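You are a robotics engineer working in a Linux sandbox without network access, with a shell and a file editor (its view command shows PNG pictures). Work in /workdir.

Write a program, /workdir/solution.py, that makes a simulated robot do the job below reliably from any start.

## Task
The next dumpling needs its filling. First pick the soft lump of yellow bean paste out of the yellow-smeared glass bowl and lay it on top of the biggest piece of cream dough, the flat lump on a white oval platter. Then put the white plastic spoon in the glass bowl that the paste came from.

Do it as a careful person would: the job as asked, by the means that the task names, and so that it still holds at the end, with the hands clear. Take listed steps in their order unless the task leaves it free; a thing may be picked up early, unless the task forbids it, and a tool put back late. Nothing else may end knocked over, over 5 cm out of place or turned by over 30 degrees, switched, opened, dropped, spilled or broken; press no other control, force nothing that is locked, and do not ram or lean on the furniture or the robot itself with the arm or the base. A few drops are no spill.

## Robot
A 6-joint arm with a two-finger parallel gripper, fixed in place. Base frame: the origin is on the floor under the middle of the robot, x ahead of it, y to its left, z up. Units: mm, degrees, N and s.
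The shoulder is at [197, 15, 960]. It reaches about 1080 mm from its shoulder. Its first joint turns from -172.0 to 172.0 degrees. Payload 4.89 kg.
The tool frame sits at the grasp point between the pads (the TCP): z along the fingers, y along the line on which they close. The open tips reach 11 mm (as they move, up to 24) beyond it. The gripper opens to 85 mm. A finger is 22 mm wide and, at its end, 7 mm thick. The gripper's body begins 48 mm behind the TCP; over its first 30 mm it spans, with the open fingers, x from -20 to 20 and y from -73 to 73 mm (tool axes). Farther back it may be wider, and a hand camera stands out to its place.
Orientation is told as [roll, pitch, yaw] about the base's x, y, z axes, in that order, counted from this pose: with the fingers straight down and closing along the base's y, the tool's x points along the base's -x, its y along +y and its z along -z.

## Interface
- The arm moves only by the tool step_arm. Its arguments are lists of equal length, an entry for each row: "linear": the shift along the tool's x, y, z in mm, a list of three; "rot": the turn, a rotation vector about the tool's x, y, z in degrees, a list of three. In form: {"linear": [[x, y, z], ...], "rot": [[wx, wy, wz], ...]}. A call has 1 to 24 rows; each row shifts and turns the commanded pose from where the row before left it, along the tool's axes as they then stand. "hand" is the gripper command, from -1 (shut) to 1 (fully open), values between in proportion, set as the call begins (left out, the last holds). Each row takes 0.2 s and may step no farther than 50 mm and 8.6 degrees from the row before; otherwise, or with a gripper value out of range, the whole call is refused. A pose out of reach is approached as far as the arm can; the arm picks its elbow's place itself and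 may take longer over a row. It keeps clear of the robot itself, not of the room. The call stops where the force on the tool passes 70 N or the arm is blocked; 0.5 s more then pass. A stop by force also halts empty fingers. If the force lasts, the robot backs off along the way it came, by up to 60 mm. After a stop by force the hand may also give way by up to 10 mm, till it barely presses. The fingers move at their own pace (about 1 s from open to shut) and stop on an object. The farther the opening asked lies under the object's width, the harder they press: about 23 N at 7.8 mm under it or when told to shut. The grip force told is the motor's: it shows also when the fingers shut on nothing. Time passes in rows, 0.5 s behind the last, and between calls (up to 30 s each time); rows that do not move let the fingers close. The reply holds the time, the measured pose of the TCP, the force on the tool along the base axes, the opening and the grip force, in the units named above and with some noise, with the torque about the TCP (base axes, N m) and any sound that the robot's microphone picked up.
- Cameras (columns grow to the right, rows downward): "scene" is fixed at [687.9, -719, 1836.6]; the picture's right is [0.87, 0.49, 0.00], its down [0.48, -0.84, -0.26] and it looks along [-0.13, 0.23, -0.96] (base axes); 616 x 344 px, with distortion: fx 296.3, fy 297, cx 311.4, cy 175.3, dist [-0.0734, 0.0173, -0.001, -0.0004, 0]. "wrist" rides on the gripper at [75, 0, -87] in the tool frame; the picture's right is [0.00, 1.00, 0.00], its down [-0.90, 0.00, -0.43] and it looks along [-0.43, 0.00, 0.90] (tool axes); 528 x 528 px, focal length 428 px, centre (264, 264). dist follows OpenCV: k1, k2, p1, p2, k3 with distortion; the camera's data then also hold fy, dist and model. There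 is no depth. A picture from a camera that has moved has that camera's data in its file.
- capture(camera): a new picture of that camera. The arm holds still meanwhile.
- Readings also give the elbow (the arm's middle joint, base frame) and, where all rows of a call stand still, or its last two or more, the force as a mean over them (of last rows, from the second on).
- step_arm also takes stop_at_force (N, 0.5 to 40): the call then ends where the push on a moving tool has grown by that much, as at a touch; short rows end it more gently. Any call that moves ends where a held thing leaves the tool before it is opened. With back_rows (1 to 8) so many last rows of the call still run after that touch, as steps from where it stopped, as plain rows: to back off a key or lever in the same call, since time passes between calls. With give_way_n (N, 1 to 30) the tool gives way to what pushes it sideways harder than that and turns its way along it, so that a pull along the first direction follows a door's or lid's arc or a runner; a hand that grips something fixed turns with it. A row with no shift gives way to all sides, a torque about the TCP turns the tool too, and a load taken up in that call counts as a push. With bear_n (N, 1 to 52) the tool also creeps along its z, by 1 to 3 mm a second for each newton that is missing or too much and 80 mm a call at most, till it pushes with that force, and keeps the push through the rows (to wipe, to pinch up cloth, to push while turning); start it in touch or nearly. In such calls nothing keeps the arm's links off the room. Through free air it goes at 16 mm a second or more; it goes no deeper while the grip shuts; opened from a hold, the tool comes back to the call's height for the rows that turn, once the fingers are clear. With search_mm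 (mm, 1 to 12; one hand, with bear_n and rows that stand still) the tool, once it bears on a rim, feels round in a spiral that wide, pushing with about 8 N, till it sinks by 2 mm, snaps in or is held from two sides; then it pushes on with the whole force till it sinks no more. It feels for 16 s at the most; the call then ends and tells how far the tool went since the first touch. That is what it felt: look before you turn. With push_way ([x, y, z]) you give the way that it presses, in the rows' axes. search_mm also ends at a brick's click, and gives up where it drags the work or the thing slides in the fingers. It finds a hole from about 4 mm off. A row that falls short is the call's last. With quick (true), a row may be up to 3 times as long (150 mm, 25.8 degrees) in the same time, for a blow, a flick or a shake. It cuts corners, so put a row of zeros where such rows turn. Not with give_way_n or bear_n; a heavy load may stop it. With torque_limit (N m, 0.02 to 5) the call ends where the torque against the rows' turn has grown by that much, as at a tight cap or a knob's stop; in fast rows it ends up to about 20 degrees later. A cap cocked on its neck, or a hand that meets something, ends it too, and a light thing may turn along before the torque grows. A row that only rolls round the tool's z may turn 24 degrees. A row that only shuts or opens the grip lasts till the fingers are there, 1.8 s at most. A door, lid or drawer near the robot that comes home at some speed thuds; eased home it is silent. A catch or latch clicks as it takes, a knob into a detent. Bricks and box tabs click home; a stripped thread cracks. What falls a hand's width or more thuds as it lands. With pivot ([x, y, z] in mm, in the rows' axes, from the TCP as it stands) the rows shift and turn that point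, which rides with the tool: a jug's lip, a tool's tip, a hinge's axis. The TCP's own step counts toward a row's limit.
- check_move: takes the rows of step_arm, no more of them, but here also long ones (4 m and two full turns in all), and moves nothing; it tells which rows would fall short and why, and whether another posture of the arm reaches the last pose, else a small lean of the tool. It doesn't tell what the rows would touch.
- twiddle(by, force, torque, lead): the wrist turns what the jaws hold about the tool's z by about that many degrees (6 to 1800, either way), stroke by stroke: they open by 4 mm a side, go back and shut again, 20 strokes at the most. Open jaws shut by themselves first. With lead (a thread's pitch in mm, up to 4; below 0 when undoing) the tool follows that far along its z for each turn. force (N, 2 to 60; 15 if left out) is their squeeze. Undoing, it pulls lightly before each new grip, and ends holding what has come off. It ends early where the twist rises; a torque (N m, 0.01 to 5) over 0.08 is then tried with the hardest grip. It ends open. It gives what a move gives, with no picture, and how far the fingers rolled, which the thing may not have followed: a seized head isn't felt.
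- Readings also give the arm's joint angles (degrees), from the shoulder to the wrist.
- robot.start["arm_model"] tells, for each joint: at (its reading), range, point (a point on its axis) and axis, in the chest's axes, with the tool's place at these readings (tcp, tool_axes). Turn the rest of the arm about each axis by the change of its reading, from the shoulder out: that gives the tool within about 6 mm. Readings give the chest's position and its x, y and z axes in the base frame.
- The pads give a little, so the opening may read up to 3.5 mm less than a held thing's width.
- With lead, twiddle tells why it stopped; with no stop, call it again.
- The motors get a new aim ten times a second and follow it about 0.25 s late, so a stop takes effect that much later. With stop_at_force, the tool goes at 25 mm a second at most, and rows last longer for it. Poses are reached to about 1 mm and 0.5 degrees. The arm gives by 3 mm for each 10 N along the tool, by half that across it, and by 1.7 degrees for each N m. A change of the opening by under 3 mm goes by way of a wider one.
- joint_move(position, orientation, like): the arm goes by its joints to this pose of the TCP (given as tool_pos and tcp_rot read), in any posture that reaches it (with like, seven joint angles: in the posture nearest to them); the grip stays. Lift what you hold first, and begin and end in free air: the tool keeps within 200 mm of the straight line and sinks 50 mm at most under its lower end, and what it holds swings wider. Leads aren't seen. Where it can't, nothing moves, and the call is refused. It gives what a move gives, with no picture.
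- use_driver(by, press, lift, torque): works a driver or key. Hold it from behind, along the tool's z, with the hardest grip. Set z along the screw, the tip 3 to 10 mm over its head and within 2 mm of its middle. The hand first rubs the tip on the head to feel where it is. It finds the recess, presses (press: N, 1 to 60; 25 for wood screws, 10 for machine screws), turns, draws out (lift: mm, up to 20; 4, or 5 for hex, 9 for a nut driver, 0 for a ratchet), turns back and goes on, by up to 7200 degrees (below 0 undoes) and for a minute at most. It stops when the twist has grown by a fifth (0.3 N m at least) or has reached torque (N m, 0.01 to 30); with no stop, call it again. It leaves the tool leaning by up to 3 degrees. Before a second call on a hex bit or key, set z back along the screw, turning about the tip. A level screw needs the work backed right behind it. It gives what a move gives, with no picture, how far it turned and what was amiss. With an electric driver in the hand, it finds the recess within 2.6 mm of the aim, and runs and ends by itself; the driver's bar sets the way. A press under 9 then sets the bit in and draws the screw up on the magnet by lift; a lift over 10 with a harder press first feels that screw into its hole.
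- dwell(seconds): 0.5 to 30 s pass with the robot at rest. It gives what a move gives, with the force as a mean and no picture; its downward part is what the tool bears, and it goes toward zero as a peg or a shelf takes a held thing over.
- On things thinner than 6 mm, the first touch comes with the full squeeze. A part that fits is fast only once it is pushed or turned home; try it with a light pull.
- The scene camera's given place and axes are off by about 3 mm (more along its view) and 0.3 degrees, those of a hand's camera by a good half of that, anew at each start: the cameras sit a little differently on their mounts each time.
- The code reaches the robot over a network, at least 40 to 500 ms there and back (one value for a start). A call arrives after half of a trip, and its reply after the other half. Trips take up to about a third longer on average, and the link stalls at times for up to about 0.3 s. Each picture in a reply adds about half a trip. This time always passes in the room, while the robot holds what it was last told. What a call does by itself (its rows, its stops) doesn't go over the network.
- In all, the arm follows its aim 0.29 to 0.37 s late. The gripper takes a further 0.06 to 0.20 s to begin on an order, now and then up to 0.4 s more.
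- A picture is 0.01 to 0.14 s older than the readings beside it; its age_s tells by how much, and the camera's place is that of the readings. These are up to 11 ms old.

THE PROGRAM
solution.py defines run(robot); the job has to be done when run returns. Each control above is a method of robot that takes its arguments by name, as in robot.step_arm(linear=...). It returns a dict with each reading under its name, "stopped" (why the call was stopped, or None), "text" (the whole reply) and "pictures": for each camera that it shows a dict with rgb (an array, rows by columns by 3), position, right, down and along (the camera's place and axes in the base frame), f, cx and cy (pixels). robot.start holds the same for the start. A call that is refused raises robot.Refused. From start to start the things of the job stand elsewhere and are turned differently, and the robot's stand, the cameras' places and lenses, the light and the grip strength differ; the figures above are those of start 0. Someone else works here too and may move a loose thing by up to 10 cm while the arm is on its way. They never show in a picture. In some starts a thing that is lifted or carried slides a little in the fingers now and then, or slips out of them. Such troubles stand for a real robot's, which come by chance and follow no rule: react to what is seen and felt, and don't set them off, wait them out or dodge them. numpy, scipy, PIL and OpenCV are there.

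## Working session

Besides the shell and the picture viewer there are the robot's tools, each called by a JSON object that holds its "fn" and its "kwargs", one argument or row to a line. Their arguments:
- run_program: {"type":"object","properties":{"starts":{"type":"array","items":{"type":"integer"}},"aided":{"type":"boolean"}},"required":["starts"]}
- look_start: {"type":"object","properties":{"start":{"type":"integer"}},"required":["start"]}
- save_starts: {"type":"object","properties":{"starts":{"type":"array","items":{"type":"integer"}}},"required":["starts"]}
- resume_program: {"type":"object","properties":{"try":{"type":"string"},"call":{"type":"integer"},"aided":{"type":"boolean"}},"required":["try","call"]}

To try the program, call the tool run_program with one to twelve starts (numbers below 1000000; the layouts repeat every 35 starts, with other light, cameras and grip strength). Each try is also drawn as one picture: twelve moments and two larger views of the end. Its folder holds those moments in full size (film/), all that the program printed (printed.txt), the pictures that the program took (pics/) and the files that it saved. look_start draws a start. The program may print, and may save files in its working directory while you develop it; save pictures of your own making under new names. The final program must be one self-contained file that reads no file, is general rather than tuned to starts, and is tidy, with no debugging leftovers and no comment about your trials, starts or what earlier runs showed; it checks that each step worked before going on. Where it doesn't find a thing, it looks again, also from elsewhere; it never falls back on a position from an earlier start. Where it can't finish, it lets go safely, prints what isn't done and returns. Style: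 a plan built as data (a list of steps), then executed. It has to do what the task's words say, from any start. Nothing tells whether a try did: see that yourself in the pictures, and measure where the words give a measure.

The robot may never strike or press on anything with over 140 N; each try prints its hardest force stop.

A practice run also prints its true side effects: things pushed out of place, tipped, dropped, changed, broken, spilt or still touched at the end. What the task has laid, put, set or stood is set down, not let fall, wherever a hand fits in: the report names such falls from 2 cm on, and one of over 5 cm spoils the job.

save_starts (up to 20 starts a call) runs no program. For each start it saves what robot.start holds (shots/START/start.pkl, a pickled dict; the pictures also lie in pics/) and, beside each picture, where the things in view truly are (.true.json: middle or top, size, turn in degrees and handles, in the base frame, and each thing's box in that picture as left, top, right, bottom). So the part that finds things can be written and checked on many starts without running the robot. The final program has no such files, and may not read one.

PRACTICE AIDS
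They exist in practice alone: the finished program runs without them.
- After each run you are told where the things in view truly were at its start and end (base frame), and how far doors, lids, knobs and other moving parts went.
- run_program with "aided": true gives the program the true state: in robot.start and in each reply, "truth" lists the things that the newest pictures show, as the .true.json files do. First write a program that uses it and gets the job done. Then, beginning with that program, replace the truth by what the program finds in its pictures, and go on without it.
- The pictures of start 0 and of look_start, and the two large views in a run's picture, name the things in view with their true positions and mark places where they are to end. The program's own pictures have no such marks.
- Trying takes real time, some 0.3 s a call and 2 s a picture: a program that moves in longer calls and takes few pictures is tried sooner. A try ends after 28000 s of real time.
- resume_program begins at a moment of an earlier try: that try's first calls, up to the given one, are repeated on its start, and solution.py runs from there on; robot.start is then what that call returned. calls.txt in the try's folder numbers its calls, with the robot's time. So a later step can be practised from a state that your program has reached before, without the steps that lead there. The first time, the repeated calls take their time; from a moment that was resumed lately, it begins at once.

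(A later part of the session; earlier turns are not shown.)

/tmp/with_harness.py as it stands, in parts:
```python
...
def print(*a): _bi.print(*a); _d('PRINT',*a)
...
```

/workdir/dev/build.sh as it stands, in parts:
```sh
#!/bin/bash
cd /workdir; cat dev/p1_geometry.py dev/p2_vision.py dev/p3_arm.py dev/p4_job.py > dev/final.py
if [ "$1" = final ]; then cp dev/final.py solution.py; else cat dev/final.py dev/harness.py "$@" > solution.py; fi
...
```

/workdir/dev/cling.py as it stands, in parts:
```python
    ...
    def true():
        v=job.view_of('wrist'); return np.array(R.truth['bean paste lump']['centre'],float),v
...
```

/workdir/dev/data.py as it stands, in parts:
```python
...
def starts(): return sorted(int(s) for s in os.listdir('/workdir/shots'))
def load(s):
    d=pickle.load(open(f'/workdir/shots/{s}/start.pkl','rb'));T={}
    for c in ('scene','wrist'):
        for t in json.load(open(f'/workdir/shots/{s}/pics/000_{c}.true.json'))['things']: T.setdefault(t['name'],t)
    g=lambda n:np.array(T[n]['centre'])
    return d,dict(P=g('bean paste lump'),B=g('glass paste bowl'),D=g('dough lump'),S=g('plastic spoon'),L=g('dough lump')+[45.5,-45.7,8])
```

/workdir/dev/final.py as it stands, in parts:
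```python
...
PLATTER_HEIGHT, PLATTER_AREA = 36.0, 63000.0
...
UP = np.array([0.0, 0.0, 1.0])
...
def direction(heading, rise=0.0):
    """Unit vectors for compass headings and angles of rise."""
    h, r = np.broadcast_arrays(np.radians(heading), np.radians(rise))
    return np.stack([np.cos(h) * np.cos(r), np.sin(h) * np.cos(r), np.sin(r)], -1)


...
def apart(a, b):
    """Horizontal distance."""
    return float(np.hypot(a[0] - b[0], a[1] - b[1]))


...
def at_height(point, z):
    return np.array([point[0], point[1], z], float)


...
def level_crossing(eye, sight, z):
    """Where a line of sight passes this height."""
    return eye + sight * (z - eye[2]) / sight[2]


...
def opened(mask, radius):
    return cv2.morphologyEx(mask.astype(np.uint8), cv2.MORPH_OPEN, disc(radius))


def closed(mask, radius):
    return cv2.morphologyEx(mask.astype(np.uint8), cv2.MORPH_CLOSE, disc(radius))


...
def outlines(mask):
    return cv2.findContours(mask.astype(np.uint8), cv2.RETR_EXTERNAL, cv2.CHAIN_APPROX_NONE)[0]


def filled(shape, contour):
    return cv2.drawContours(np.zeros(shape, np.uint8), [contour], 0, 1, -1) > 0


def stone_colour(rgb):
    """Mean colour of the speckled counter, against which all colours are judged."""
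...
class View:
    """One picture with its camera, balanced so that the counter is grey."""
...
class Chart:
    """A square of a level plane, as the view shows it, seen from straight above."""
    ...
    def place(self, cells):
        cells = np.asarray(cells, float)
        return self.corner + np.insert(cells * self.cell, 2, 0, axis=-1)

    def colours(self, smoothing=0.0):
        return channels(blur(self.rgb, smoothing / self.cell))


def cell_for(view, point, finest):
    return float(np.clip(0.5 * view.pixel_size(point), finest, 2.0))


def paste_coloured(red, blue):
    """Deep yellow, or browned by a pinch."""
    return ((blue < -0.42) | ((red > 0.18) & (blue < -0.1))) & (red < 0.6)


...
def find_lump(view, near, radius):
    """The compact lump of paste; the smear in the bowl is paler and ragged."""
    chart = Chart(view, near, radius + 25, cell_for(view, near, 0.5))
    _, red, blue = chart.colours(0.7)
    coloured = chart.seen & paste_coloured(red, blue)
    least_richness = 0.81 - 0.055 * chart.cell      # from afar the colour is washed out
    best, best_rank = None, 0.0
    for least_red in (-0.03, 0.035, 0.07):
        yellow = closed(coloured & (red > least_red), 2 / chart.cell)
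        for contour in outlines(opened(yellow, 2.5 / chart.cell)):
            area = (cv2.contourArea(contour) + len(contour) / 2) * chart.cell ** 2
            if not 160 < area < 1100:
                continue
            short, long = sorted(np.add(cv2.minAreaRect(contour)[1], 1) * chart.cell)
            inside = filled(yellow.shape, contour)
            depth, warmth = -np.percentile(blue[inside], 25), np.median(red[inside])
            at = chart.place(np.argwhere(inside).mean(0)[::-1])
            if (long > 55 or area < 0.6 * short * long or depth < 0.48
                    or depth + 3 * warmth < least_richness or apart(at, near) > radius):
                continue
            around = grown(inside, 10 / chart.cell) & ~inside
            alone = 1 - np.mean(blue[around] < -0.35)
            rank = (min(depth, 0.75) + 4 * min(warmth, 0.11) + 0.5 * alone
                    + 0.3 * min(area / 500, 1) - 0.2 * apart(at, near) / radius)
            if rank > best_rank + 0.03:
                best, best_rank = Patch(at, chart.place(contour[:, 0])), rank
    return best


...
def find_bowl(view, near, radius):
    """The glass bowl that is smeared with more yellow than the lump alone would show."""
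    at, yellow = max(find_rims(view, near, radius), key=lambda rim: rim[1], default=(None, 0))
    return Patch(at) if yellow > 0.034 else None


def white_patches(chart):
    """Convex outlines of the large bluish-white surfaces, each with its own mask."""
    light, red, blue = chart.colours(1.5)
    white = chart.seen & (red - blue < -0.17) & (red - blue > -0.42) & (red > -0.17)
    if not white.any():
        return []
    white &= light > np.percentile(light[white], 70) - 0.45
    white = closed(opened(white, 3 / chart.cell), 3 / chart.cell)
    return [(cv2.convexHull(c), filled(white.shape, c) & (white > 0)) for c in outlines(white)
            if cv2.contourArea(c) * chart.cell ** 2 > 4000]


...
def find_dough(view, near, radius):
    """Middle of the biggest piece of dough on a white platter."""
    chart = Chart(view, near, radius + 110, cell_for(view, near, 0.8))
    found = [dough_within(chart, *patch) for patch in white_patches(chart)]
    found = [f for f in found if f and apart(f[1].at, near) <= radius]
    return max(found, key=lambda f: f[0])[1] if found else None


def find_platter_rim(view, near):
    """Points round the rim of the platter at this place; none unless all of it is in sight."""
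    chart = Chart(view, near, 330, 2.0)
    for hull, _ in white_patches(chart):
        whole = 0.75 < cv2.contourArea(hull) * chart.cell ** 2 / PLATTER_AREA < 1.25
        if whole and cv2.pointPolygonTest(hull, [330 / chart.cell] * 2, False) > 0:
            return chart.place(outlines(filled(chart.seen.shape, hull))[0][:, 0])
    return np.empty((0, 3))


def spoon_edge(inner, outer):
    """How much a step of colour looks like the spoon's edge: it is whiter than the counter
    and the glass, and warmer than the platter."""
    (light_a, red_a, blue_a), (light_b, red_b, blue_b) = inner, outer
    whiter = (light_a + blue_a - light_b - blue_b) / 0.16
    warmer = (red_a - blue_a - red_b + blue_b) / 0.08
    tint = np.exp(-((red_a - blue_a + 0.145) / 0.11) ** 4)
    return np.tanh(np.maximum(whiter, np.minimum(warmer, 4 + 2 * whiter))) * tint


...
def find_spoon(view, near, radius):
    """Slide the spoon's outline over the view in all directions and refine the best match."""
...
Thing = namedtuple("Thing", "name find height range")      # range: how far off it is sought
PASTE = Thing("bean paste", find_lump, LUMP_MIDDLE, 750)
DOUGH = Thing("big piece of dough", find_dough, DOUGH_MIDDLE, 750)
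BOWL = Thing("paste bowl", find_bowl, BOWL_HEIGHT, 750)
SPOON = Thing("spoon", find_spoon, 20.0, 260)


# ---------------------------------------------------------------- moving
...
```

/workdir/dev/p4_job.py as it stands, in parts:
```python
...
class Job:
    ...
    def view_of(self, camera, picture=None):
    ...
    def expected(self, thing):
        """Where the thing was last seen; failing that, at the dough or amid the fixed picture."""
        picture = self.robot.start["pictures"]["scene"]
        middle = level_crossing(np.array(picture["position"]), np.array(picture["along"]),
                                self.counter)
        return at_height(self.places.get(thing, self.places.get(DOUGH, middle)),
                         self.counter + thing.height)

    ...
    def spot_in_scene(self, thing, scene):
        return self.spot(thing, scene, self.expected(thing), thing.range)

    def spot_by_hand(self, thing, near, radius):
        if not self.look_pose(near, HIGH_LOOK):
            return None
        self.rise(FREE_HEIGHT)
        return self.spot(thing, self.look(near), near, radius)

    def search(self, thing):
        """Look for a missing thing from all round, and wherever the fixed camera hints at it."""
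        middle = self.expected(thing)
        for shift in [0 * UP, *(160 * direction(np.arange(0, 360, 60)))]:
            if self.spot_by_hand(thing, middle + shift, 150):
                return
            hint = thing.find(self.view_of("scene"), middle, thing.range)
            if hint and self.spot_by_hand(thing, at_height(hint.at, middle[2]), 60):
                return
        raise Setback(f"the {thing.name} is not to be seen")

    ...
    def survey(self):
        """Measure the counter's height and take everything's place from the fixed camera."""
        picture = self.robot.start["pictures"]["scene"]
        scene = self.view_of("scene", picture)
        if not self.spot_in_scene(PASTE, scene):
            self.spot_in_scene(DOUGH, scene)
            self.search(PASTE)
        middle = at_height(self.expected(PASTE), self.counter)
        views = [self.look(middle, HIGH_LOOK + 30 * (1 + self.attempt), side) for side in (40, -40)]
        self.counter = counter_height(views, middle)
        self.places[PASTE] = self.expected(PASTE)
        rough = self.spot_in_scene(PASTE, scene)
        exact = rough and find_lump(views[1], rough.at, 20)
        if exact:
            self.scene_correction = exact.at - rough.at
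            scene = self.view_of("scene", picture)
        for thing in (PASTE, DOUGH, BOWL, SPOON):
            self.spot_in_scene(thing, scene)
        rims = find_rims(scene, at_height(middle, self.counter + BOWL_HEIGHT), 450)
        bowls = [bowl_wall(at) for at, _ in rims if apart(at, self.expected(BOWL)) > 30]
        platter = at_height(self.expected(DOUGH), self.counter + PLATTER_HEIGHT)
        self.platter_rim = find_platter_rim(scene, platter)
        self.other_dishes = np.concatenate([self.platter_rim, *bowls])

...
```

View /tmp/a.png

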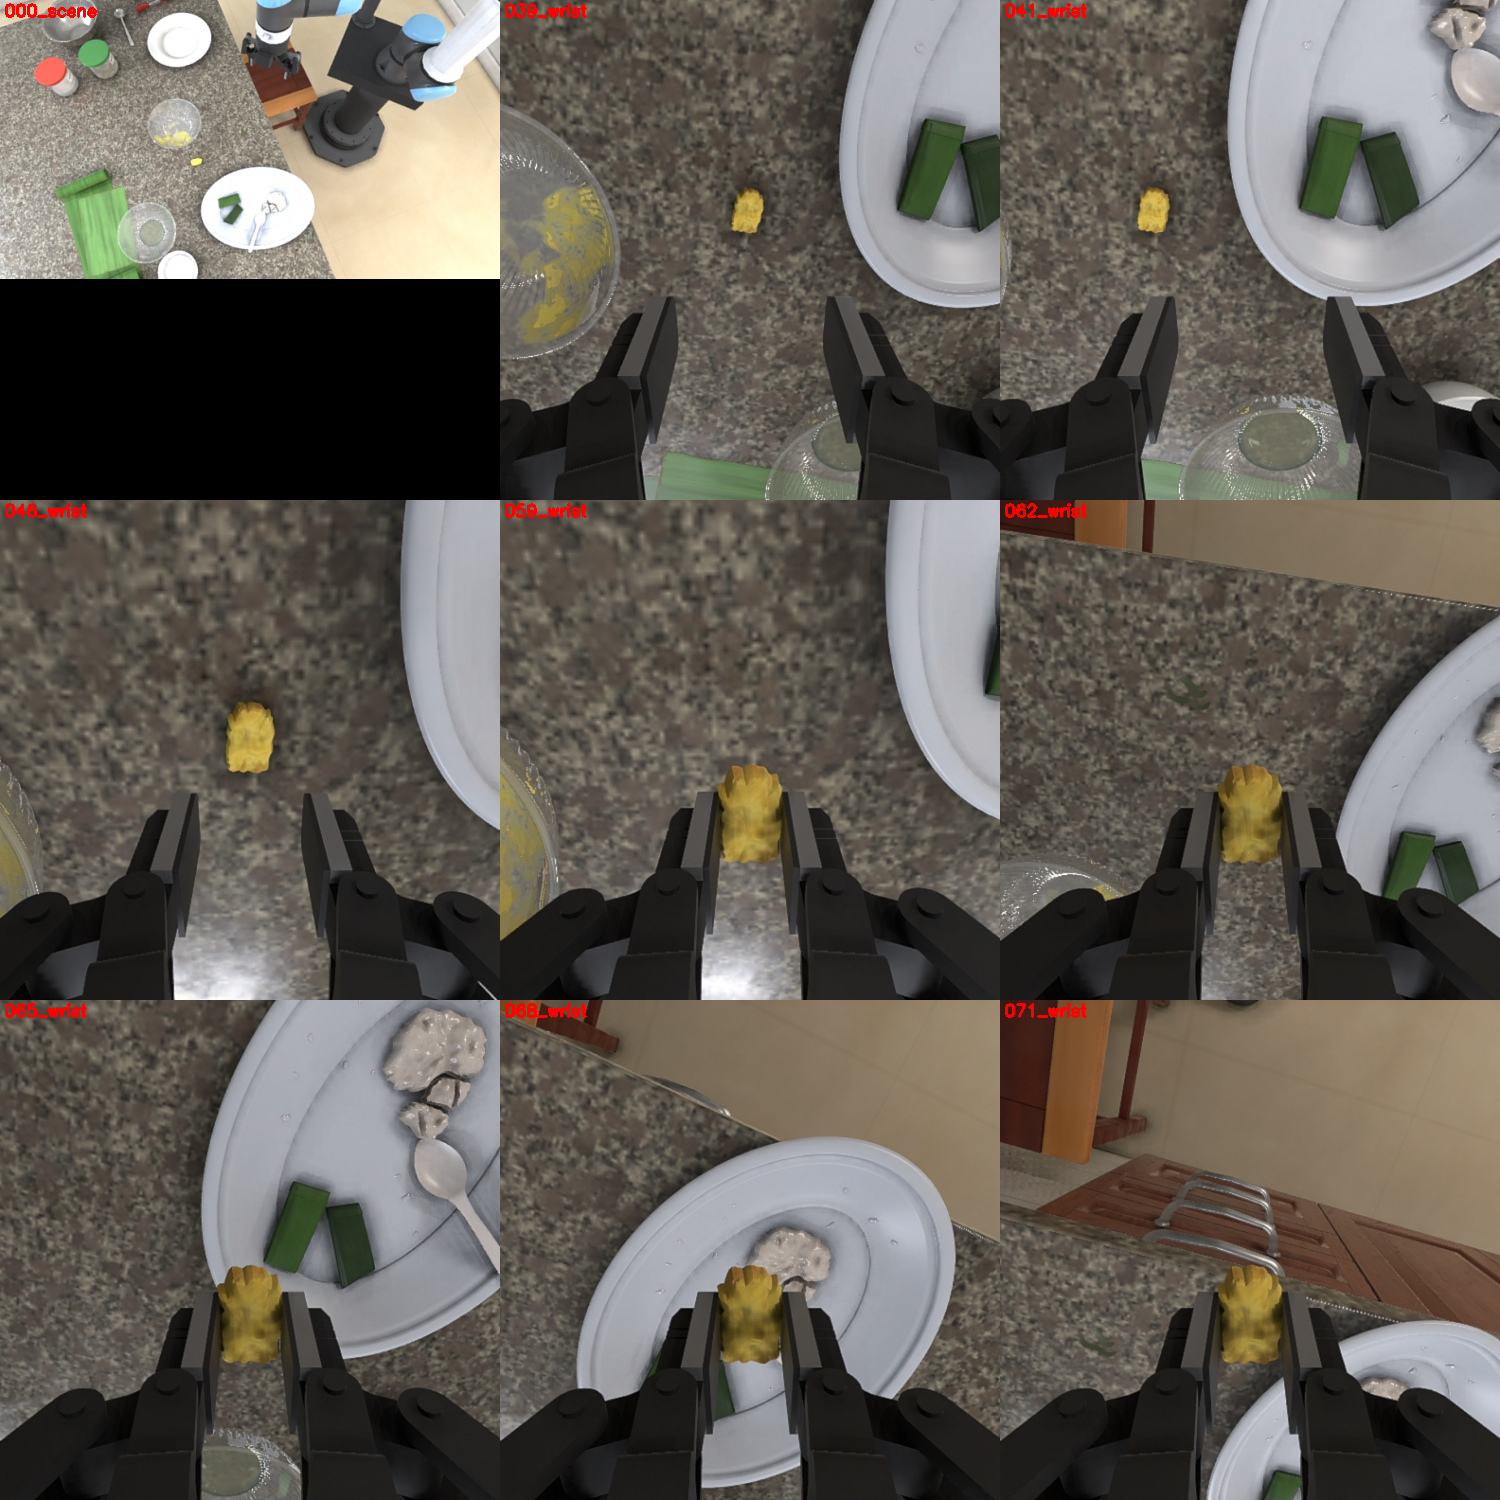

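```bash
cd /workdir; ls shots | wc -l; ls shots | sort -n | tr '\n' ' '; cat dev/ev_scene.py; cat dev/data.py; python3 - <<'E'
import cv2
a=cv2.imread('runs/099_start217/pics/000_scene.png')
cv2.imwrite('/tmp/a.png',cv2.resize(a,None,fx=2.4,fy=2.4,interpolation=cv2.INTER_CUBIC))
print(a[250,340],a[230,320],a[253,335],a[150,60:64])
E
```

```text
115
0 1 2 3 4 5 6 7 8 9 10 11 12 13 14 15 16 17 18 19 20 21 22 23 24 25 26 27 28 29 30 31 32 33 34 35 36 37 38 39 40 41 42 43 44 45 46 47 48 49 50 51 52 53 54 55 56 57 58 59 60 61 62 63 64 65 66 67 68 69 70 71 72 73 74 75 76 77 78 79 80 81 82 83 84 85 86 87 88 89 90 91 92 93 94 95 96 97 98 99 100 101 102 103 104 105 106 107 108 109 110 111 112 113 114 import sys,time; sys.path.insert(0,'/workdir/dev')
exec(open('/workdir/dev/p1_geometry.py').read()+open('/workdir/dev/p2_vision.py').read())
from data import starts,load
np.set_printoptions(precision=1,suppress=True,linewidth=200)
E={k:[] for k in 'PBDLS'};tm={k:0 for k in 'PBDLS'}
ok=lambda p:np.hypot(p[0]-60,p[1])<1120
SS=[int(a) for a in sys.argv[2:]] or starts()
for s in SS:
    d,T=load(s);p=d['pictures']['scene'];v=View(p,stone_colour(p['rgb']))
    c=v.eye+v.axes[:,2]*(800-v.eye[2])/v.axes[2,2]
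    for k,fn in (('P',lambda:find_lump(v,at_height(c,805.5),800,ok)),('B',lambda:find_bowl(v,at_height(c,864),800,ok)),('D',lambda:find_dough(v,at_height(c,812),800,ok)),('L',lambda:find_platter_rim(v,at_height(T['D'],836))),('S',lambda:find_spoon(v,at_height(T['D'],820),250))):
        if k not in sys.argv[1]: continue
        t=time.time();r=fn();tm[k]+=time.time()-t
        if r is None: print(s,k,'none',flush=True);continue
        at=r.at if hasattr(r,'at') else r.mean(0) if k=='L' else r
        e=apart(at,T[k]);E[k].append(e)
        if e>15: print(s,k,'off',at,T[k],flush=True)
for k in E:
    if E[k]: print(k,len(E[k]),np.percentile(E[k],[50,90,100]),'time',round(tm[k]/len(SS),2))
import pickle,json,os,numpy as np
def starts(): return sorted(int(s) for s in os.listdir('/workdir/shots'))
def load(s):
    d=pickle.load(open(f'/workdir/shots/{s}/start.pkl','rb'));T={}
    for c in ('scene','wrist'):
        for t in json.load(open(f'/workdir/shots/{s}/pics/000_{c}.true.json'))['things']: T.setdefault(t['name'],t)
    g=lambda n:np.array(T[n]['centre'])
    return d,dict(P=g('bean paste lump'),B=g('glass paste bowl'),D=g('dough lump'),S=g('plastic spoon'),L=g('dough lump')+[45.5,-45.7,8])
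[253 255 255] [255 255 255] [247 254 255] [[146 157 169]
 [124 136 147]
 [121 134 144]
 [120 131 142]]
```

View /tmp/a.png

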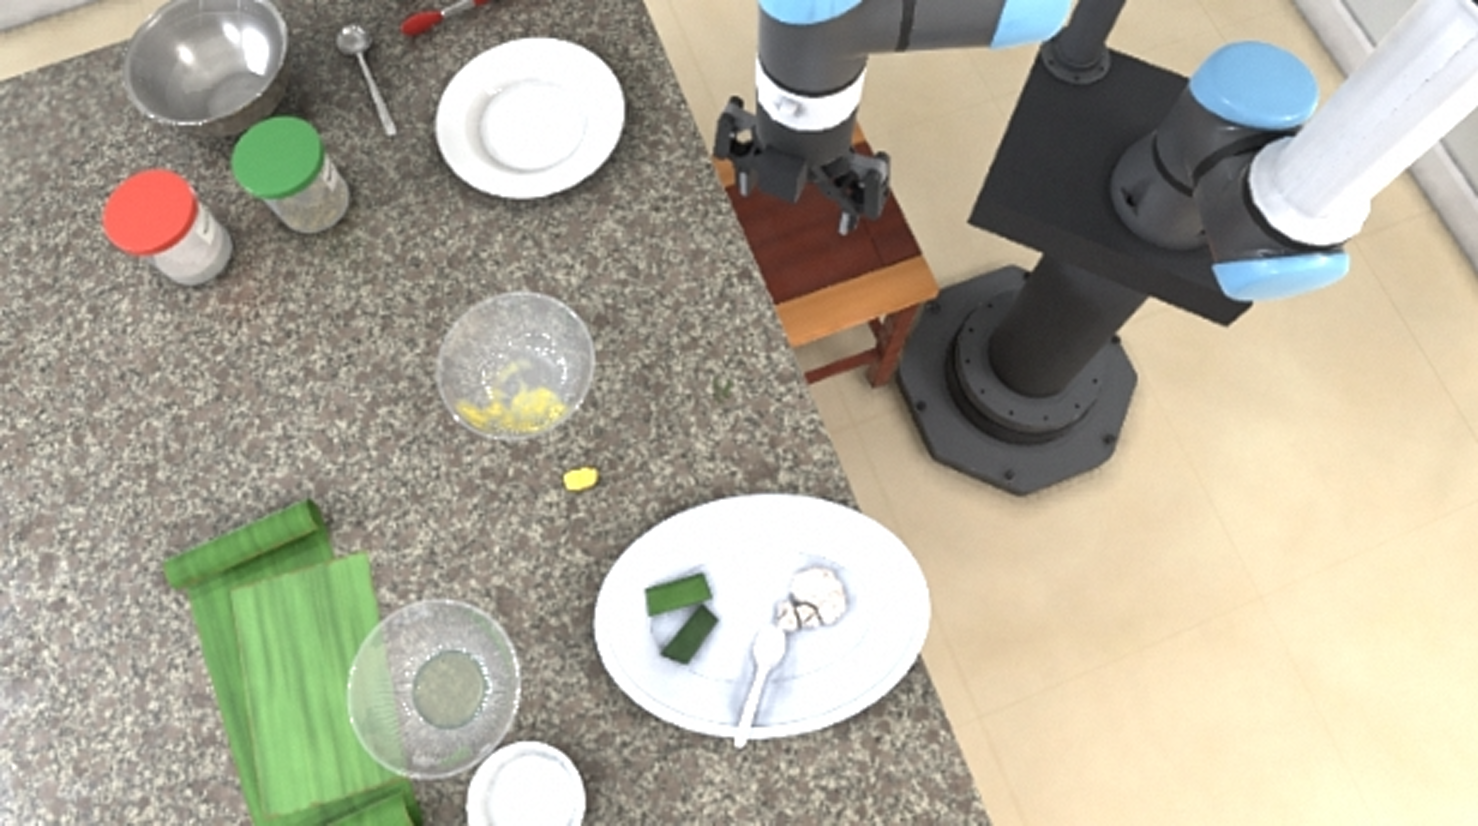

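```bash
cd /workdir; cat > /tmp/t72.py <<'E'
import sys,glob,json,re,numpy as np,cv2
sys.path.insert(0,'/workdir/dev'); import final as F
seen={}
for f in sorted(glob.glob('shots/*/pics/000_scene.png')+glob.glob('runs/*/pics/000_scene.png')):
    s=int(re.search(r'(?:shots/|start)(\d+)',f).group(1)); seen.setdefault(s,f)
rows=[]
for s,f in sorted(seen.items()):
    r=[s]
    for c in ('scene','wrist'):
        a=cv2.imread(f.replace('scene',c))[...,::-1]
        r+= [F.stone_colour(a), float(np.mean(a.min(2)>250))]
    rows.append(r)
import pickle; pickle.dump(rows,open('/tmp/expo.pkl','wb'))
print(len(rows))
print('scene burnt',np.round(np.percentile([r[2] for r in rows],[50,75,90,95,98,100]),4))
print('wrist burnt',np.round(np.percentile([r[4] for r in rows],[50,75,90,95,98,100]),4))
print([ (r[0],round(r[2],3)) for r in sorted(rows,key=lambda r:-r[2])[:14]])
print([ (r[0],round(r[4],3)) for r in sorted(rows,key=lambda r:-r[4])[:14]])
E
python3 /tmp/t72.py; cat runs/099_start217/pics/000_scene.json; ls runs/099_start217; ls shots/5 shots/5/pics
```

```text
223
scene burnt [0.     0.0002 0.0006 0.0008 0.001  0.068 ]
wrist burnt [0.     0.0004 0.0016 0.0029 0.0048 0.0088]
[(217, 0.068), (211, 0.007), (103, 0.001), (107, 0.001), (70, 0.001), (116, 0.001), (102, 0.001), (199, 0.001), (109, 0.001), (21, 0.001), (73, 0.001), (195, 0.001), (32, 0.001), (214, 0.001)]
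[(21, 0.009), (113, 0.006), (25, 0.006), (49, 0.005), (214, 0.005), (189, 0.005), (215, 0.005), (61, 0.004), (164, 0.004), (96, 0.004), (176, 0.004), (178, 0.003), (168, 0.003), (26, 0.003)]
{"position": [824.5, -221.0, 1785.5], "right": [-0.411, 0.9116, 0.0], "down": [0.867, 0.3909, -0.309], "along": [-0.2817, -0.127, -0.9511], "f": 391.8, "cx": 311.4, "cy": 175.3, "fy": 392.8, "dist": [-0.0734, 0.0173, -0.001, -0.0004, 0], "model": "radial", "age_s": 0.027}calls.txt
film
film.png
pics
printed.txt
solution.py
shots/5:
pics
start.pkl

shots/5/pics:
000_scene.json
000_scene.png
000_scene.true.json
000_wrist.json
000_wrist.png
000_wrist.true.json
```

{"fn": "save_starts", "kwargs": {
  "starts": [217,1000,1001,1002,1003,1004,1005,1006,1007,1008,1009,1010,1011,1012,1013,1014,1015,1016,1017,1018]
}}

```text
shots/217: start.pkl, pics/000_scene.true.json, pics/000_wrist.true.json
shots/1000: start.pkl, pics/000_scene.true.json, pics/000_wrist.true.json
shots/1001: start.pkl, pics/000_scene.true.json, pics/000_wrist.true.json
shots/1002: start.pkl, pics/000_scene.true.json, pics/000_wrist.true.json
shots/1003: start.pkl, pics/000_scene.true.json, pics/000_wrist.true.json
shots/1004: start.pkl, pics/000_scene.true.json, pics/000_wrist.true.json
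shots/1005: start.pkl, pics/000_scene.true.json, pics/000_wrist.true.json
shots/1006: start.pkl, pics/000_scene.true.json, pics/000_wrist.true.json
shots/1007: start.pkl, pics/000_scene.true.json, pics/000_wrist.true.json
shots/1008: start.pkl, pics/000_scene.true.json, pics/000_wrist.true.json
shots/1009: start.pkl, pics/000_scene.true.json, pics/000_wrist.true.json
shots/1010: start.pkl, pics/000_scene.true.json, pics/000_wrist.true.json
shots/1011: start.pkl, pics/000_scene.true.json, pics/000_wrist.true.json
shots/1012: start.pkl, pics/000_scene.true.json, pics/000_wrist.true.json
shots/1013: start.pkl, pics/000_scene.true.json, pics/000_wrist.true.json
shots/1014: start.pkl, pics/000_scene.true.json, pics/000_wrist.true.json
shots/1015: start.pkl, pics/000_scene.true.json, pics/000_wrist.true.json
shots/1016: start.pkl, pics/000_scene.true.json, pics/000_wrist.true.json
shots/1017: start.pkl, pics/000_scene.true.json, pics/000_wrist.true.json
shots/1018: start.pkl, pics/000_scene.true.json, pics/000_wrist.true.json
```

{"fn": "save_starts", "kwargs": {
  "starts": [1019,1020,1021,1022,1023,1024,1025,1026,1027,1028,1029,1030,1031,1032,1033,1034,1035,1036,1037,1038]
}}

```text
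shots/1019: start.pkl, pics/000_scene.true.json, pics/000_wrist.true.json
shots/1020: start.pkl, pics/000_scene.true.json, pics/000_wrist.true.json
shots/1021: start.pkl, pics/000_scene.true.json, pics/000_wrist.true.json
shots/1022: start.pkl, pics/000_scene.true.json, pics/000_wrist.true.json
shots/1023: start.pkl, pics/000_scene.true.json, pics/000_wrist.true.json
shots/1024: start.pkl, pics/000_scene.true.json, pics/000_wrist.true.json
shots/1025: start.pkl, pics/000_scene.true.json, pics/000_wrist.true.json
shots/1026: start.pkl, pics/000_scene.true.json, pics/000_wrist.true.json
shots/1027: start.pkl, pics/000_scene.true.json, pics/000_wrist.true.json
shots/1028: start.pkl, pics/000_scene.true.json, pics/000_wrist.true.json
shots/1029: start.pkl, pics/000_scene.true.json, pics/000_wrist.true.json
shots/1030: start.pkl, pics/000_scene.true.json, pics/000_wrist.true.json
shots/1031: start.pkl, pics/000_scene.true.json, pics/000_wrist.true.json
shots/1032: start.pkl, pics/000_scene.true.json, pics/000_wrist.true.json
shots/1033: start.pkl, pics/000_scene.true.json, pics/000_wrist.true.json
shots/1034: start.pkl, pics/000_scene.true.json, pics/000_wrist.true.json
shots/1035: start.pkl, pics/000_scene.true.json, pics/000_wrist.true.json
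shots/1036: start.pkl, pics/000_scene.true.json, pics/000_wrist.true.json
shots/1037: start.pkl, pics/000_scene.true.json, pics/000_wrist.true.json
shots/1038: start.pkl, pics/000_scene.true.json, pics/000_wrist.true.json
```

{"fn": "save_starts", "kwargs": {
  "starts": [1039,1040,1041,1042,1043,1044,1045,1046,1047,1048,1049,1050,1051,1052,1053,1054,1055,1056,1057,1058]
}}

```text
shots/1039: start.pkl, pics/000_scene.true.json, pics/000_wrist.true.json
shots/1040: start.pkl, pics/000_scene.true.json, pics/000_wrist.true.json
shots/1041: start.pkl, pics/000_scene.true.json, pics/000_wrist.true.json
shots/1042: start.pkl, pics/000_scene.true.json, pics/000_wrist.true.json
shots/1043: start.pkl, pics/000_scene.true.json, pics/000_wrist.true.json
shots/1044: start.pkl, pics/000_scene.true.json, pics/000_wrist.true.json
shots/1045: start.pkl, pics/000_scene.true.json, pics/000_wrist.true.json
shots/1046: start.pkl, pics/000_scene.true.json, pics/000_wrist.true.json
shots/1047: start.pkl, pics/000_scene.true.json, pics/000_wrist.true.json
shots/1048: start.pkl, pics/000_scene.true.json, pics/000_wrist.true.json
shots/1049: start.pkl, pics/000_scene.true.json, pics/000_wrist.true.json
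shots/1050: start.pkl, pics/000_scene.true.json, pics/000_wrist.true.json
shots/1051: start.pkl, pics/000_scene.true.json, pics/000_wrist.true.json
shots/1052: start.pkl, pics/000_scene.true.json, pics/000_wrist.true.json
shots/1053: start.pkl, pics/000_scene.true.json, pics/000_wrist.true.json
shots/1054: start.pkl, pics/000_scene.true.json, pics/000_wrist.true.json
shots/1055: start.pkl, pics/000_scene.true.json, pics/000_wrist.true.json
shots/1056: start.pkl, pics/000_scene.true.json, pics/000_wrist.true.json
shots/1057: start.pkl, pics/000_scene.true.json, pics/000_wrist.true.json
shots/1058: start.pkl, pics/000_scene.true.json, pics/000_wrist.true.json
```

{"fn": "save_starts", "kwargs": {
  "starts": [1059,1060,1061,1062,1063,1064,1065,1066,1067,1068,1069,1070,1071,1072,1073,1074,1075,1076,1077,1078]
}}

```text
shots/1059: start.pkl, pics/000_scene.true.json, pics/000_wrist.true.json
shots/1060: start.pkl, pics/000_scene.true.json, pics/000_wrist.true.json
shots/1061: start.pkl, pics/000_scene.true.json, pics/000_wrist.true.json
shots/1062: start.pkl, pics/000_scene.true.json, pics/000_wrist.true.json
shots/1063: start.pkl, pics/000_scene.true.json, pics/000_wrist.true.json
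shots/1064: start.pkl, pics/000_scene.true.json, pics/000_wrist.true.json
shots/1065: start.pkl, pics/000_scene.true.json, pics/000_wrist.true.json
shots/1066: start.pkl, pics/000_scene.true.json, pics/000_wrist.true.json
shots/1067: start.pkl, pics/000_scene.true.json, pics/000_wrist.true.json
shots/1068: start.pkl, pics/000_scene.true.json, pics/000_wrist.true.json
shots/1069: start.pkl, pics/000_scene.true.json, pics/000_wrist.true.json
shots/1070: start.pkl, pics/000_scene.true.json, pics/000_wrist.true.json
shots/1071: start.pkl, pics/000_scene.true.json, pics/000_wrist.true.json
shots/1072: start.pkl, pics/000_scene.true.json, pics/000_wrist.true.json
shots/1073: start.pkl, pics/000_scene.true.json, pics/000_wrist.true.json
shots/1074: start.pkl, pics/000_scene.true.json, pics/000_wrist.true.json
shots/1075: start.pkl, pics/000_scene.true.json, pics/000_wrist.true.json
shots/1076: start.pkl, pics/000_scene.true.json, pics/000_wrist.true.json
shots/1077: start.pkl, pics/000_scene.true.json, pics/000_wrist.true.json
shots/1078: start.pkl, pics/000_scene.true.json, pics/000_wrist.true.json
```

{"fn": "save_starts", "kwargs": {
  "starts": [1079,1080,1081,1082,1083,1084,1085,1086,1087,1088,1089,1090,1091,1092,1093,1094,1095,1096,1097,1098]
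}}

```text
shots/1079: start.pkl, pics/000_scene.true.json, pics/000_wrist.true.json
shots/1080: start.pkl, pics/000_scene.true.json, pics/000_wrist.true.json
shots/1081: start.pkl, pics/000_scene.true.json, pics/000_wrist.true.json
shots/1082: start.pkl, pics/000_scene.true.json, pics/000_wrist.true.json
shots/1083: start.pkl, pics/000_scene.true.json, pics/000_wrist.true.json
shots/1084: start.pkl, pics/000_scene.true.json, pics/000_wrist.true.json
shots/1085: start.pkl, pics/000_scene.true.json, pics/000_wrist.true.json
shots/1086: start.pkl, pics/000_scene.true.json, pics/000_wrist.true.json
shots/1087: start.pkl, pics/000_scene.true.json, pics/000_wrist.true.json
shots/1088: start.pkl, pics/000_scene.true.json, pics/000_wrist.true.json
shots/1089: start.pkl, pics/000_scene.true.json, pics/000_wrist.true.json
shots/1090: start.pkl, pics/000_scene.true.json, pics/000_wrist.true.json
shots/1091: start.pkl, pics/000_scene.true.json, pics/000_wrist.true.json
shots/1092: start.pkl, pics/000_scene.true.json, pics/000_wrist.true.json
shots/1093: start.pkl, pics/000_scene.true.json, pics/000_wrist.true.json
shots/1094: start.pkl, pics/000_scene.true.json, pics/000_wrist.true.json
shots/1095: start.pkl, pics/000_scene.true.json, pics/000_wrist.true.json
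shots/1096: start.pkl, pics/000_scene.true.json, pics/000_wrist.true.json
shots/1097: start.pkl, pics/000_scene.true.json, pics/000_wrist.true.json
shots/1098: start.pkl, pics/000_scene.true.json, pics/000_wrist.true.json
```

{"fn": "save_starts", "kwargs": {
  "starts": [1099,1100,1101,1102,1103,1104,1105,1106,1107,1108,1109,1110,1111,1112,1113,1114,1115,1116,1117,1118]
}}

```text
shots/1099: start.pkl, pics/000_scene.true.json, pics/000_wrist.true.json
shots/1100: start.pkl, pics/000_scene.true.json, pics/000_wrist.true.json
shots/1101: start.pkl, pics/000_scene.true.json, pics/000_wrist.true.json
shots/1102: start.pkl, pics/000_scene.true.json, pics/000_wrist.true.json
shots/1103: start.pkl, pics/000_scene.true.json, pics/000_wrist.true.json
shots/1104: start.pkl, pics/000_scene.true.json, pics/000_wrist.true.json
shots/1105: start.pkl, pics/000_scene.true.json, pics/000_wrist.true.json
shots/1106: start.pkl, pics/000_scene.true.json, pics/000_wrist.true.json
shots/1107: start.pkl, pics/000_scene.true.json, pics/000_wrist.true.json
shots/1108: start.pkl, pics/000_scene.true.json, pics/000_wrist.true.json
shots/1109: start.pkl, pics/000_scene.true.json, pics/000_wrist.true.json
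shots/1110: start.pkl, pics/000_scene.true.json, pics/000_wrist.true.json
shots/1111: start.pkl, pics/000_scene.true.json, pics/000_wrist.true.json
shots/1112: start.pkl, pics/000_scene.true.json, pics/000_wrist.true.json
shots/1113: start.pkl, pics/000_scene.true.json, pics/000_wrist.true.json
shots/1114: start.pkl, pics/000_scene.true.json, pics/000_wrist.true.json
shots/1115: start.pkl, pics/000_scene.true.json, pics/000_wrist.true.json
shots/1116: start.pkl, pics/000_scene.true.json, pics/000_wrist.true.json
shots/1117: start.pkl, pics/000_scene.true.json, pics/000_wrist.true.json
shots/1118: start.pkl, pics/000_scene.true.json, pics/000_wrist.true.json
```

{"fn": "save_starts", "kwargs": {
  "starts": [1119,1120,1121,1122,1123,1124,1125,1126,1127,1128,1129,1130,1131,1132,1133,1134,1135,1136,1137,1138]
}}

```text
shots/1119: start.pkl, pics/000_scene.true.json, pics/000_wrist.true.json
shots/1120: start.pkl, pics/000_scene.true.json, pics/000_wrist.true.json
shots/1121: start.pkl, pics/000_scene.true.json, pics/000_wrist.true.json
shots/1122: start.pkl, pics/000_scene.true.json, pics/000_wrist.true.json
shots/1123: start.pkl, pics/000_scene.true.json, pics/000_wrist.true.json
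shots/1124: start.pkl, pics/000_scene.true.json, pics/000_wrist.true.json
shots/1125: start.pkl, pics/000_scene.true.json, pics/000_wrist.true.json
shots/1126: start.pkl, pics/000_scene.true.json, pics/000_wrist.true.json
shots/1127: start.pkl, pics/000_scene.true.json, pics/000_wrist.true.json
shots/1128: start.pkl, pics/000_scene.true.json, pics/000_wrist.true.json
shots/1129: start.pkl, pics/000_scene.true.json, pics/000_wrist.true.json
shots/1130: start.pkl, pics/000_scene.true.json, pics/000_wrist.true.json
shots/1131: start.pkl, pics/000_scene.true.json, pics/000_wrist.true.json
shots/1132: start.pkl, pics/000_scene.true.json, pics/000_wrist.true.json
shots/1133: start.pkl, pics/000_scene.true.json, pics/000_wrist.true.json
shots/1134: start.pkl, pics/000_scene.true.json, pics/000_wrist.true.json
shots/1135: start.pkl, pics/000_scene.true.json, pics/000_wrist.true.json
shots/1136: start.pkl, pics/000_scene.true.json, pics/000_wrist.true.json
shots/1137: start.pkl, pics/000_scene.true.json, pics/000_wrist.true.json
shots/1138: start.pkl, pics/000_scene.true.json, pics/000_wrist.true.json
```

```bash
cd /workdir; cat > dev/ev_survey.py <<'E'
import sys,glob,json,re,numpy as np,cv2
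cv2.setNumThreads(1)
sys.path.insert(0,'/workdir/dev'); import final as F
from data import load
from multiprocessing import Pool
np.set_printoptions(precision=0,suppress=True,linewidth=200)
def files():
    seen={}
    for f in sorted(glob.glob('/workdir/shots/*/pics/000_scene.png'))+sorted(glob.glob('/workdir/runs/*/pics/000_scene.png')):
        seen.setdefault(int(re.search(r'(?:shots/|start)(\d+)',f).group(1)),f)
    return seen
def picture(f,gain=1.0):
    p=json.load(open(f.replace('.png','.json'))); a=cv2.imread(f)[...,::-1]
    p['rgb']=np.clip(a*gain,0,255).astype(np.uint8); return p
def one(a):
    s,f,gain,what=a; T=load(s%35)[1]; p=picture(f,gain); v=F.View(p,F.stone_colour(p['rgb']))
    c=F.level_crossing(v.eye,v.axes[:,2],800.0); out={}
    fns=dict(P=lambda:F.find_lump(v,F.at_height(c,805.5),750),D=lambda:F.find_dough(v,F.at_height(c,812),750),B=lambda:F.find_bowl(v,F.at_height(T['D'],864),750),
      L=lambda:F.find_platter_rim(v,F.at_height(T['D'],836)),S=lambda:F.find_spoon(v,F.at_height(T['D'],820),260))
    if hasattr(F,'find_platter'): fns['L']=lambda:F.find_platter(v,F.at_height(c,836),750)
    for k in what:
        r=fns[k]()
        if r is None or (isinstance(r,np.ndarray) and not len(r)): out[k]=None; continue
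        out[k]=F.apart(r.at if hasattr(r,'at') else r.mean(0),T[k])
    return s,out,float(np.mean(p['rgb'].min(2)>250))
if __name__=='__main__':
    what=sys.argv[1]; gain=float(sys.argv[2]); fs=files(); SS=[int(a) for a in sys.argv[3:]] or sorted(fs)
    R=Pool(2).map(one,[(s,fs[s],gain,what) for s in SS])
    print(len(R),'burnt',[(s,round(b,3)) for s,_,b in sorted(R,key=lambda r:-r[2])[:6]])
    for k in what:
        none=[s for s,o,_ in R if o[k] is None]; off=[(s,round(o[k])) for s,o,_ in R if o[k] is not None and o[k]>18]
        print(k,'none',len(none),none[:25],'off',len(off),off[:12])
E
time python3 dev/ev_survey.py PDBLS 1
```

```text
Still running in the background as job /tmp/bash_jobs.1000/14098a3f23fd (pid 14972).
```

```bash
J=/tmp/bash_jobs.1000/14098a3f23fd; cat $J/rc 2>/dev/null; cat $J/stdout; cat $J/stderr; ps aux | grep ev_survey | grep -v grep | cut -c1-150; cd /workdir; md5sum solution.py dev/final_v6.py
```

```text
0
362 burnt [(217, 0.068), (211, 0.007), (103, 0.001), (107, 0.001), (1104, 0.001), (1090, 0.001)]
P none 1 [1008] off 0 []
D none 1 [217] off 0 []
B none 0 [] off 0 []
L none 1 [217] off 0 []
S none 0 [] off 0 []

real	10m37.862s
user	16m43.875s
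sys	3m43.516s
b93e471d4cee0b39f5198277451a9c68  solution.py
b93e471d4cee0b39f5198277451a9c68  dev/final_v6.py
```

```bash
cd /workdir; cat > /tmp/t73.py <<'E'
import sys,glob,json,numpy as np,cv2
sys.path.insert(0,'dev'); import final as F; from data import load,starts
tops={};dd=[];dp=[];db=[];pb=[]
for s in starts():
    p=json.load(open(f'shots/{s}/pics/000_scene.json')); T=load(s%35)[1]
    c=F.level_crossing(np.array(p['position']),np.array(p['along']),800.)
    dd.append(F.apart(c,T['D']));dp.append(F.apart(c,T['P']));db.append(F.apart(c,T['B']));pb.append(F.apart(T['P'],T['B']))
    for t in json.load(open(f'shots/{s}/pics/000_scene.true.json'))['things']:
        if 'centre' in t and 'size' in t: tops.setdefault(t['name'],[]).append((t['centre'][2]+t['size'][2]/2,F.apart(t['centre'],T['B']),F.apart(t['centre'],T['D'])))
for n,v in (('dough',dd),('lump',dp),('bowl',db),('lump-bowl',pb)): print(n,np.round(np.percentile(v,[0,50,90,100])))
for n,v in tops.items():
    v=np.array(v)
    if v[:,0].max()>860: print(n,'top',v[:,0].max(),'nearest to bowl',round(v[:,1].min()),'to dough',round(v[:,2].min()))
a=cv2.imread('shots/1008/pics/000_scene.png'); cv2.imwrite('/tmp/a.png',cv2.resize(a,None,fx=2,fy=2,interpolation=cv2.INTER_CUBIC))
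print([t for t in json.load(open('shots/1008/pics/000_scene.true.json'))['things'] if 'bean' in t['name']])
E
python3 /tmp/t73.py
```

```text
dough [ 37. 217. 289. 360.]
lump [ 75. 191. 249. 300.]
bowl [157. 270. 334. 425.]
lump-bowl [103. 172. 209. 227.]
glass paste bowl top 864.0 nearest to bowl 0 to dough 347
[{'name': 'bean paste lump', 'centre': [635.0, -524.0, 805.0], 'corners': [[651.0, -530.0, 802.0], [633.0, -509.0, 805.0], [621.0, -514.0, 806.0], [642.0, -541.0, 803.0]], 'top_z': 812.0, 'box': [305, 209, 311, 219]}]
```

View /tmp/a.png

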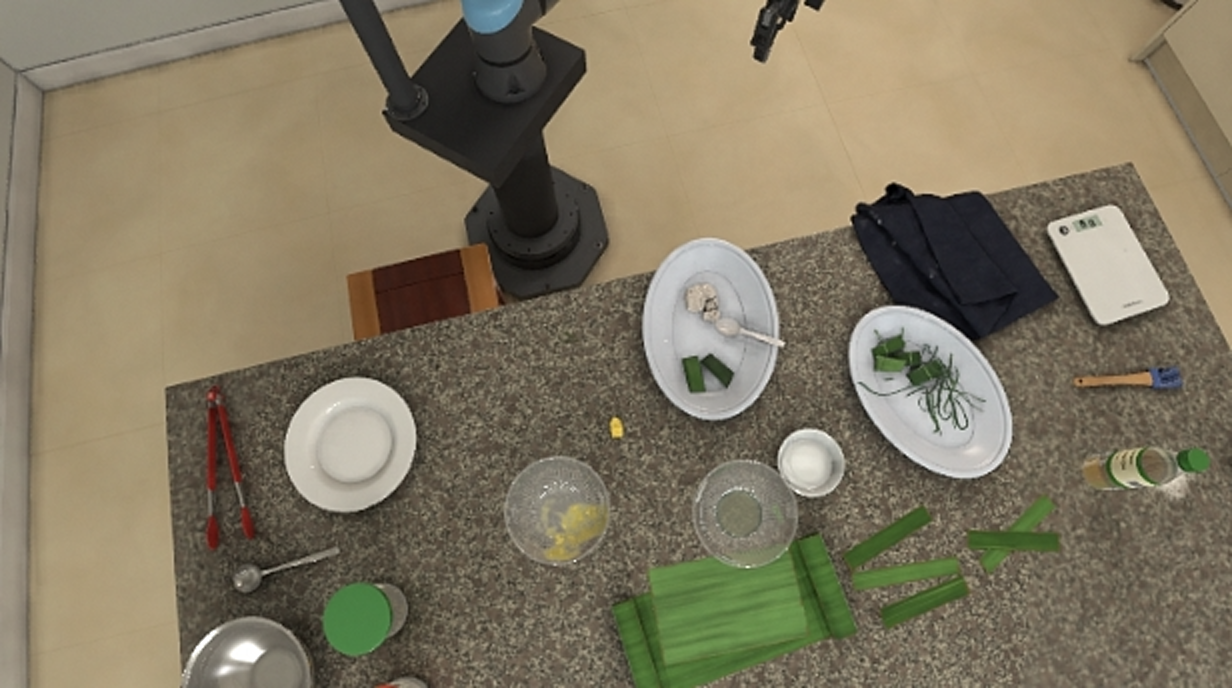

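```bash
cd /workdir; cat > /tmp/t74.py <<'E'
import sys,numpy as np,cv2
sys.path.insert(0,'dev'); import final as F; from data import load; from ev_survey import files,picture
from final import *
fs=files(); R=[]
for s,f in sorted(fs.items()):
    T=load(s%35)[1]; p=picture(f); v=View(p,stone_colour(p['rgb'])); near=T['P']
    c=level_crossing(v.eye,v.axes[:,2],805.5)
    chart=Chart(v,near,40,cell_for(v,c,0.5)); _,red,blue=chart.colours(0.7); col=chart.seen&paste_coloured(red,blue); best=None
    for lr in (-0.03,0.035,0.07):
        y=closed(col&(red>lr),2/chart.cell)
        for ct in outlines(opened(y,2.5/chart.cell)):
            area=(cv2.contourArea(ct)+len(ct)/2)*chart.cell**2; sh,lo=sorted(np.add(cv2.minAreaRect(ct)[1],1)*chart.cell); ins=filled(y.shape,ct)
            d,w=-np.percentile(blue[ins],25),np.median(red[ins]); at=chart.place(np.argwhere(ins).mean(0)[::-1])
            if apart(at,near)>15: continue
            r=(s,round(chart.cell,2),round(area),round(lo),round(area/sh/lo,2),round(float(d),3),round(float(w),3),round(float(d+3*w-(0.81-0.055*chart.cell)),3))
            if s==1008: print(r)
            if area>160 and (best is None or r[-1]>best[-1]): best=r
    if best: R.append(best)
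    else: print('no',s)
for r in sorted(R,key=lambda r:r[-1])[:10]: print(r)
print(np.percentile([r[5] for r in R],[0,1,5,50]))
E
time python3 /tmp/t74.py; python3 - <<'E'
import json,glob
seen=set()
for f in glob.glob('/workdir/shots/*/pics/000_scene.true.json'):
    for t in json.load(open(f))['things']:
        z=t.get('top_z',0)
        if z>870 and t['name'] not in seen: seen.add(t['name']); print(t['name'],t.get('centre'),z,f.split('/')[3])
E
```

```text
(1008, 1.78, 557, 35, np.float64(0.58), 0.558, 0.064, 0.037)
(1008, 1.78, 557, 35, np.float64(0.58), 0.558, 0.064, 0.037)
(1008, 1.78, 139, 17, np.float64(0.53), 0.669, 0.076, 0.184)
(168, 1.6, 527, 30, np.float64(0.7), 0.574, 0.056, 0.021)
(149, 1.55, 551, 31, np.float64(0.75), 0.579, 0.057, 0.025)
(1036, 1.71, 535, 30, np.float64(0.71), 0.569, 0.058, 0.026)
(154, 1.81, 528, 29, np.float64(0.78), 0.545, 0.065, 0.028)
(63, 1.85, 493, 31, np.float64(0.68), 0.56, 0.059, 0.029)
(215, 1.65, 534, 30, np.float64(0.74), 0.564, 0.062, 0.03)
(1020, 1.72, 528, 30, np.float64(0.8), 0.562, 0.061, 0.03)
(1129, 1.74, 495, 30, np.float64(0.73), 0.547, 0.066, 0.03)
(1106, 1.59, 468, 26, np.float64(0.75), 0.581, 0.058, 0.031)
(88, 1.83, 490, 29, np.float64(0.78), 0.555, 0.063, 0.033)
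[1. 1. 1. 1.]
real	0m29.461s
user	0m25.954s
sys	0m3.511s
```

```bash
cd /workdir; cp dev/p2_vision.py dev/p2_vision.v6; cp dev/p4_job.py dev/p4_job.v6; python3 - <<'E'
s=open('dev/p2_vision.py').read()
def rep(a,b):
    global s
    assert s.count(a)==1,a
    s=s.replace(a,b)
rep("area < 0.6 * short * long","area < 0.55 * short * long")
rep('''    white = chart.seen & (red - blue < -0.17) & (red - blue > -0.42) & (red > -0.17)
''','''    burnt_out = (light > np.log(245)) & (red - blue < 0)
    white = chart.seen & ((red - blue < -0.17) | burnt_out) & (red - blue > -0.42) & (red > -0.17)
''')
a=s.index('def find_platter_rim'); b=s.index('def spoon_edge')
s=s[:a]+'''def find_platters(view, near, radius):
    """Points round the rim of each platter that is wholly in sight, the nearest first."""
    chart = Chart(view, near, radius + 180, 2.0)
    rims = [chart.place(outlines(filled(white.shape, hull))[0][:, 0])
            for hull, white in white_patches(chart)
            if 0.75 < cv2.contourArea(hull) * chart.cell ** 2 / PLATTER_AREA < 1.25]
    return sorted((rim for rim in rims if apart(rim.mean(0), near) < radius),
                  key=lambda rim: apart(rim.mean(0), near))


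'''+s[b:]
rep('''SPOON = Thing("spoon", find_spoon, 20.0, 260)
''','''SPOON = Thing("spoon", find_spoon, 20.0, 260)
SOUGHT_BY = {PASTE: BOWL, BOWL: PASTE, DOUGH: PASTE, SPOON: DOUGH}
''')
open('dev/p2_vision.py','w').write(s)

s=open('dev/p4_job.py').read()
rep('''        """Where the thing was last seen; failing that, at the dough or amid the fixed picture."""''',
    '''        """Where the thing was last seen; failing that, by a related thing or amid the picture."""''')
rep("self.places.get(thing, self.places.get(DOUGH, middle)),","self.places.get(thing, self.places.get(SOUGHT_BY[thing], middle)),")
rep('''    def search(self, thing):
        """Look for a missing thing from all round, and wherever the fixed camera hints at it."""
        middle = self.expected(thing)
        for shift in [0 * UP, *(160 * direction(np.arange(0, 360, 60)))]:
            if self.spot_by_hand(thing, middle + shift, 150):
                return
''','''    def platters(self, near, radius):
        scene = self.view_of("scene", self.robot.start["pictures"]["scene"])
        return find_platters(scene, at_height(near, self.counter + PLATTER_HEIGHT), radius)

    def search(self, thing):
        """Look for a missing thing from all round, and wherever the fixed camera hints at it."""
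        middle = self.expected(thing)
        likely = [rim.mean(0) for rim in self.platters(middle, 450)] if thing is DOUGH else []
        for near in [*likely, middle, *(middle + 160 * direction(np.arange(0, 360, 60)))]:
            if self.spot_by_hand(thing, at_height(near, middle[2]), 150):
                return
''')
rep('''            self.spot_in_scene(DOUGH, scene)
            self.search(PASTE)
''','''            self.spot_in_scene(BOWL, scene)
            self.search(PASTE)
''')
rep('''        for thing in (PASTE, DOUGH, BOWL, SPOON):
            self.spot_in_scene(thing, scene)
''','''        for thing in (PASTE, DOUGH, BOWL):
            if not self.spot_in_scene(thing, scene) and thing not in self.places:
                self.search(thing)
        self.spot_in_scene(SPOON, scene)
''')
rep('''        platter = at_height(self.expected(DOUGH), self.counter + PLATTER_HEIGHT)
        self.platter_rim = find_platter_rim(scene, platter)
''','''        self.platter_rim = next(iter(self.platters(self.expected(DOUGH), 150)), self.platter_rim)
''')
rep('''"""Measure the counter's height and take everything's place from the fixed camera."""''','''"""Measure the counter's height and find everything, by the fixed camera if it can."""''')
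open('dev/p4_job.py','w').write(s)

s=open('dev/ev_survey.py').read()
rep("L=lambda:F.find_platter_rim(v,F.at_height(T['D'],836))","L=lambda:next(iter(F.find_platters(v,F.at_height(T['D'],836),150)),None),H=lambda:next(iter(F.find_platters(v,F.at_height(T['P'],836),450)),None)")
rep("F.find_dough(v,F.at_height(c,812),750)","F.find_dough(v,F.at_height(T['P'],812),750)")
rep("F.find_bowl(v,F.at_height(T['D'],864),750)","F.find_bowl(v,F.at_height(T['P'],864),750)")
rep("T=load(s%35)[1];","T=load(s%35)[1]; T['H']=T['L'];")
open('dev/ev_survey.py','w').write(s)
E
cat dev/p1_geometry.py dev/p2_vision.py dev/p3_arm.py dev/p4_job.py > dev/final.py; awk 'length>100' dev/final.py
export OMP_NUM_THREADS=1 OPENBLAS_NUM_THREADS=1; time timeout 560 python3 dev/ev_survey.py PDBLH 1
```

```text
real	9m20.021s
user	0m0.648s
sys	0m0.082s
```

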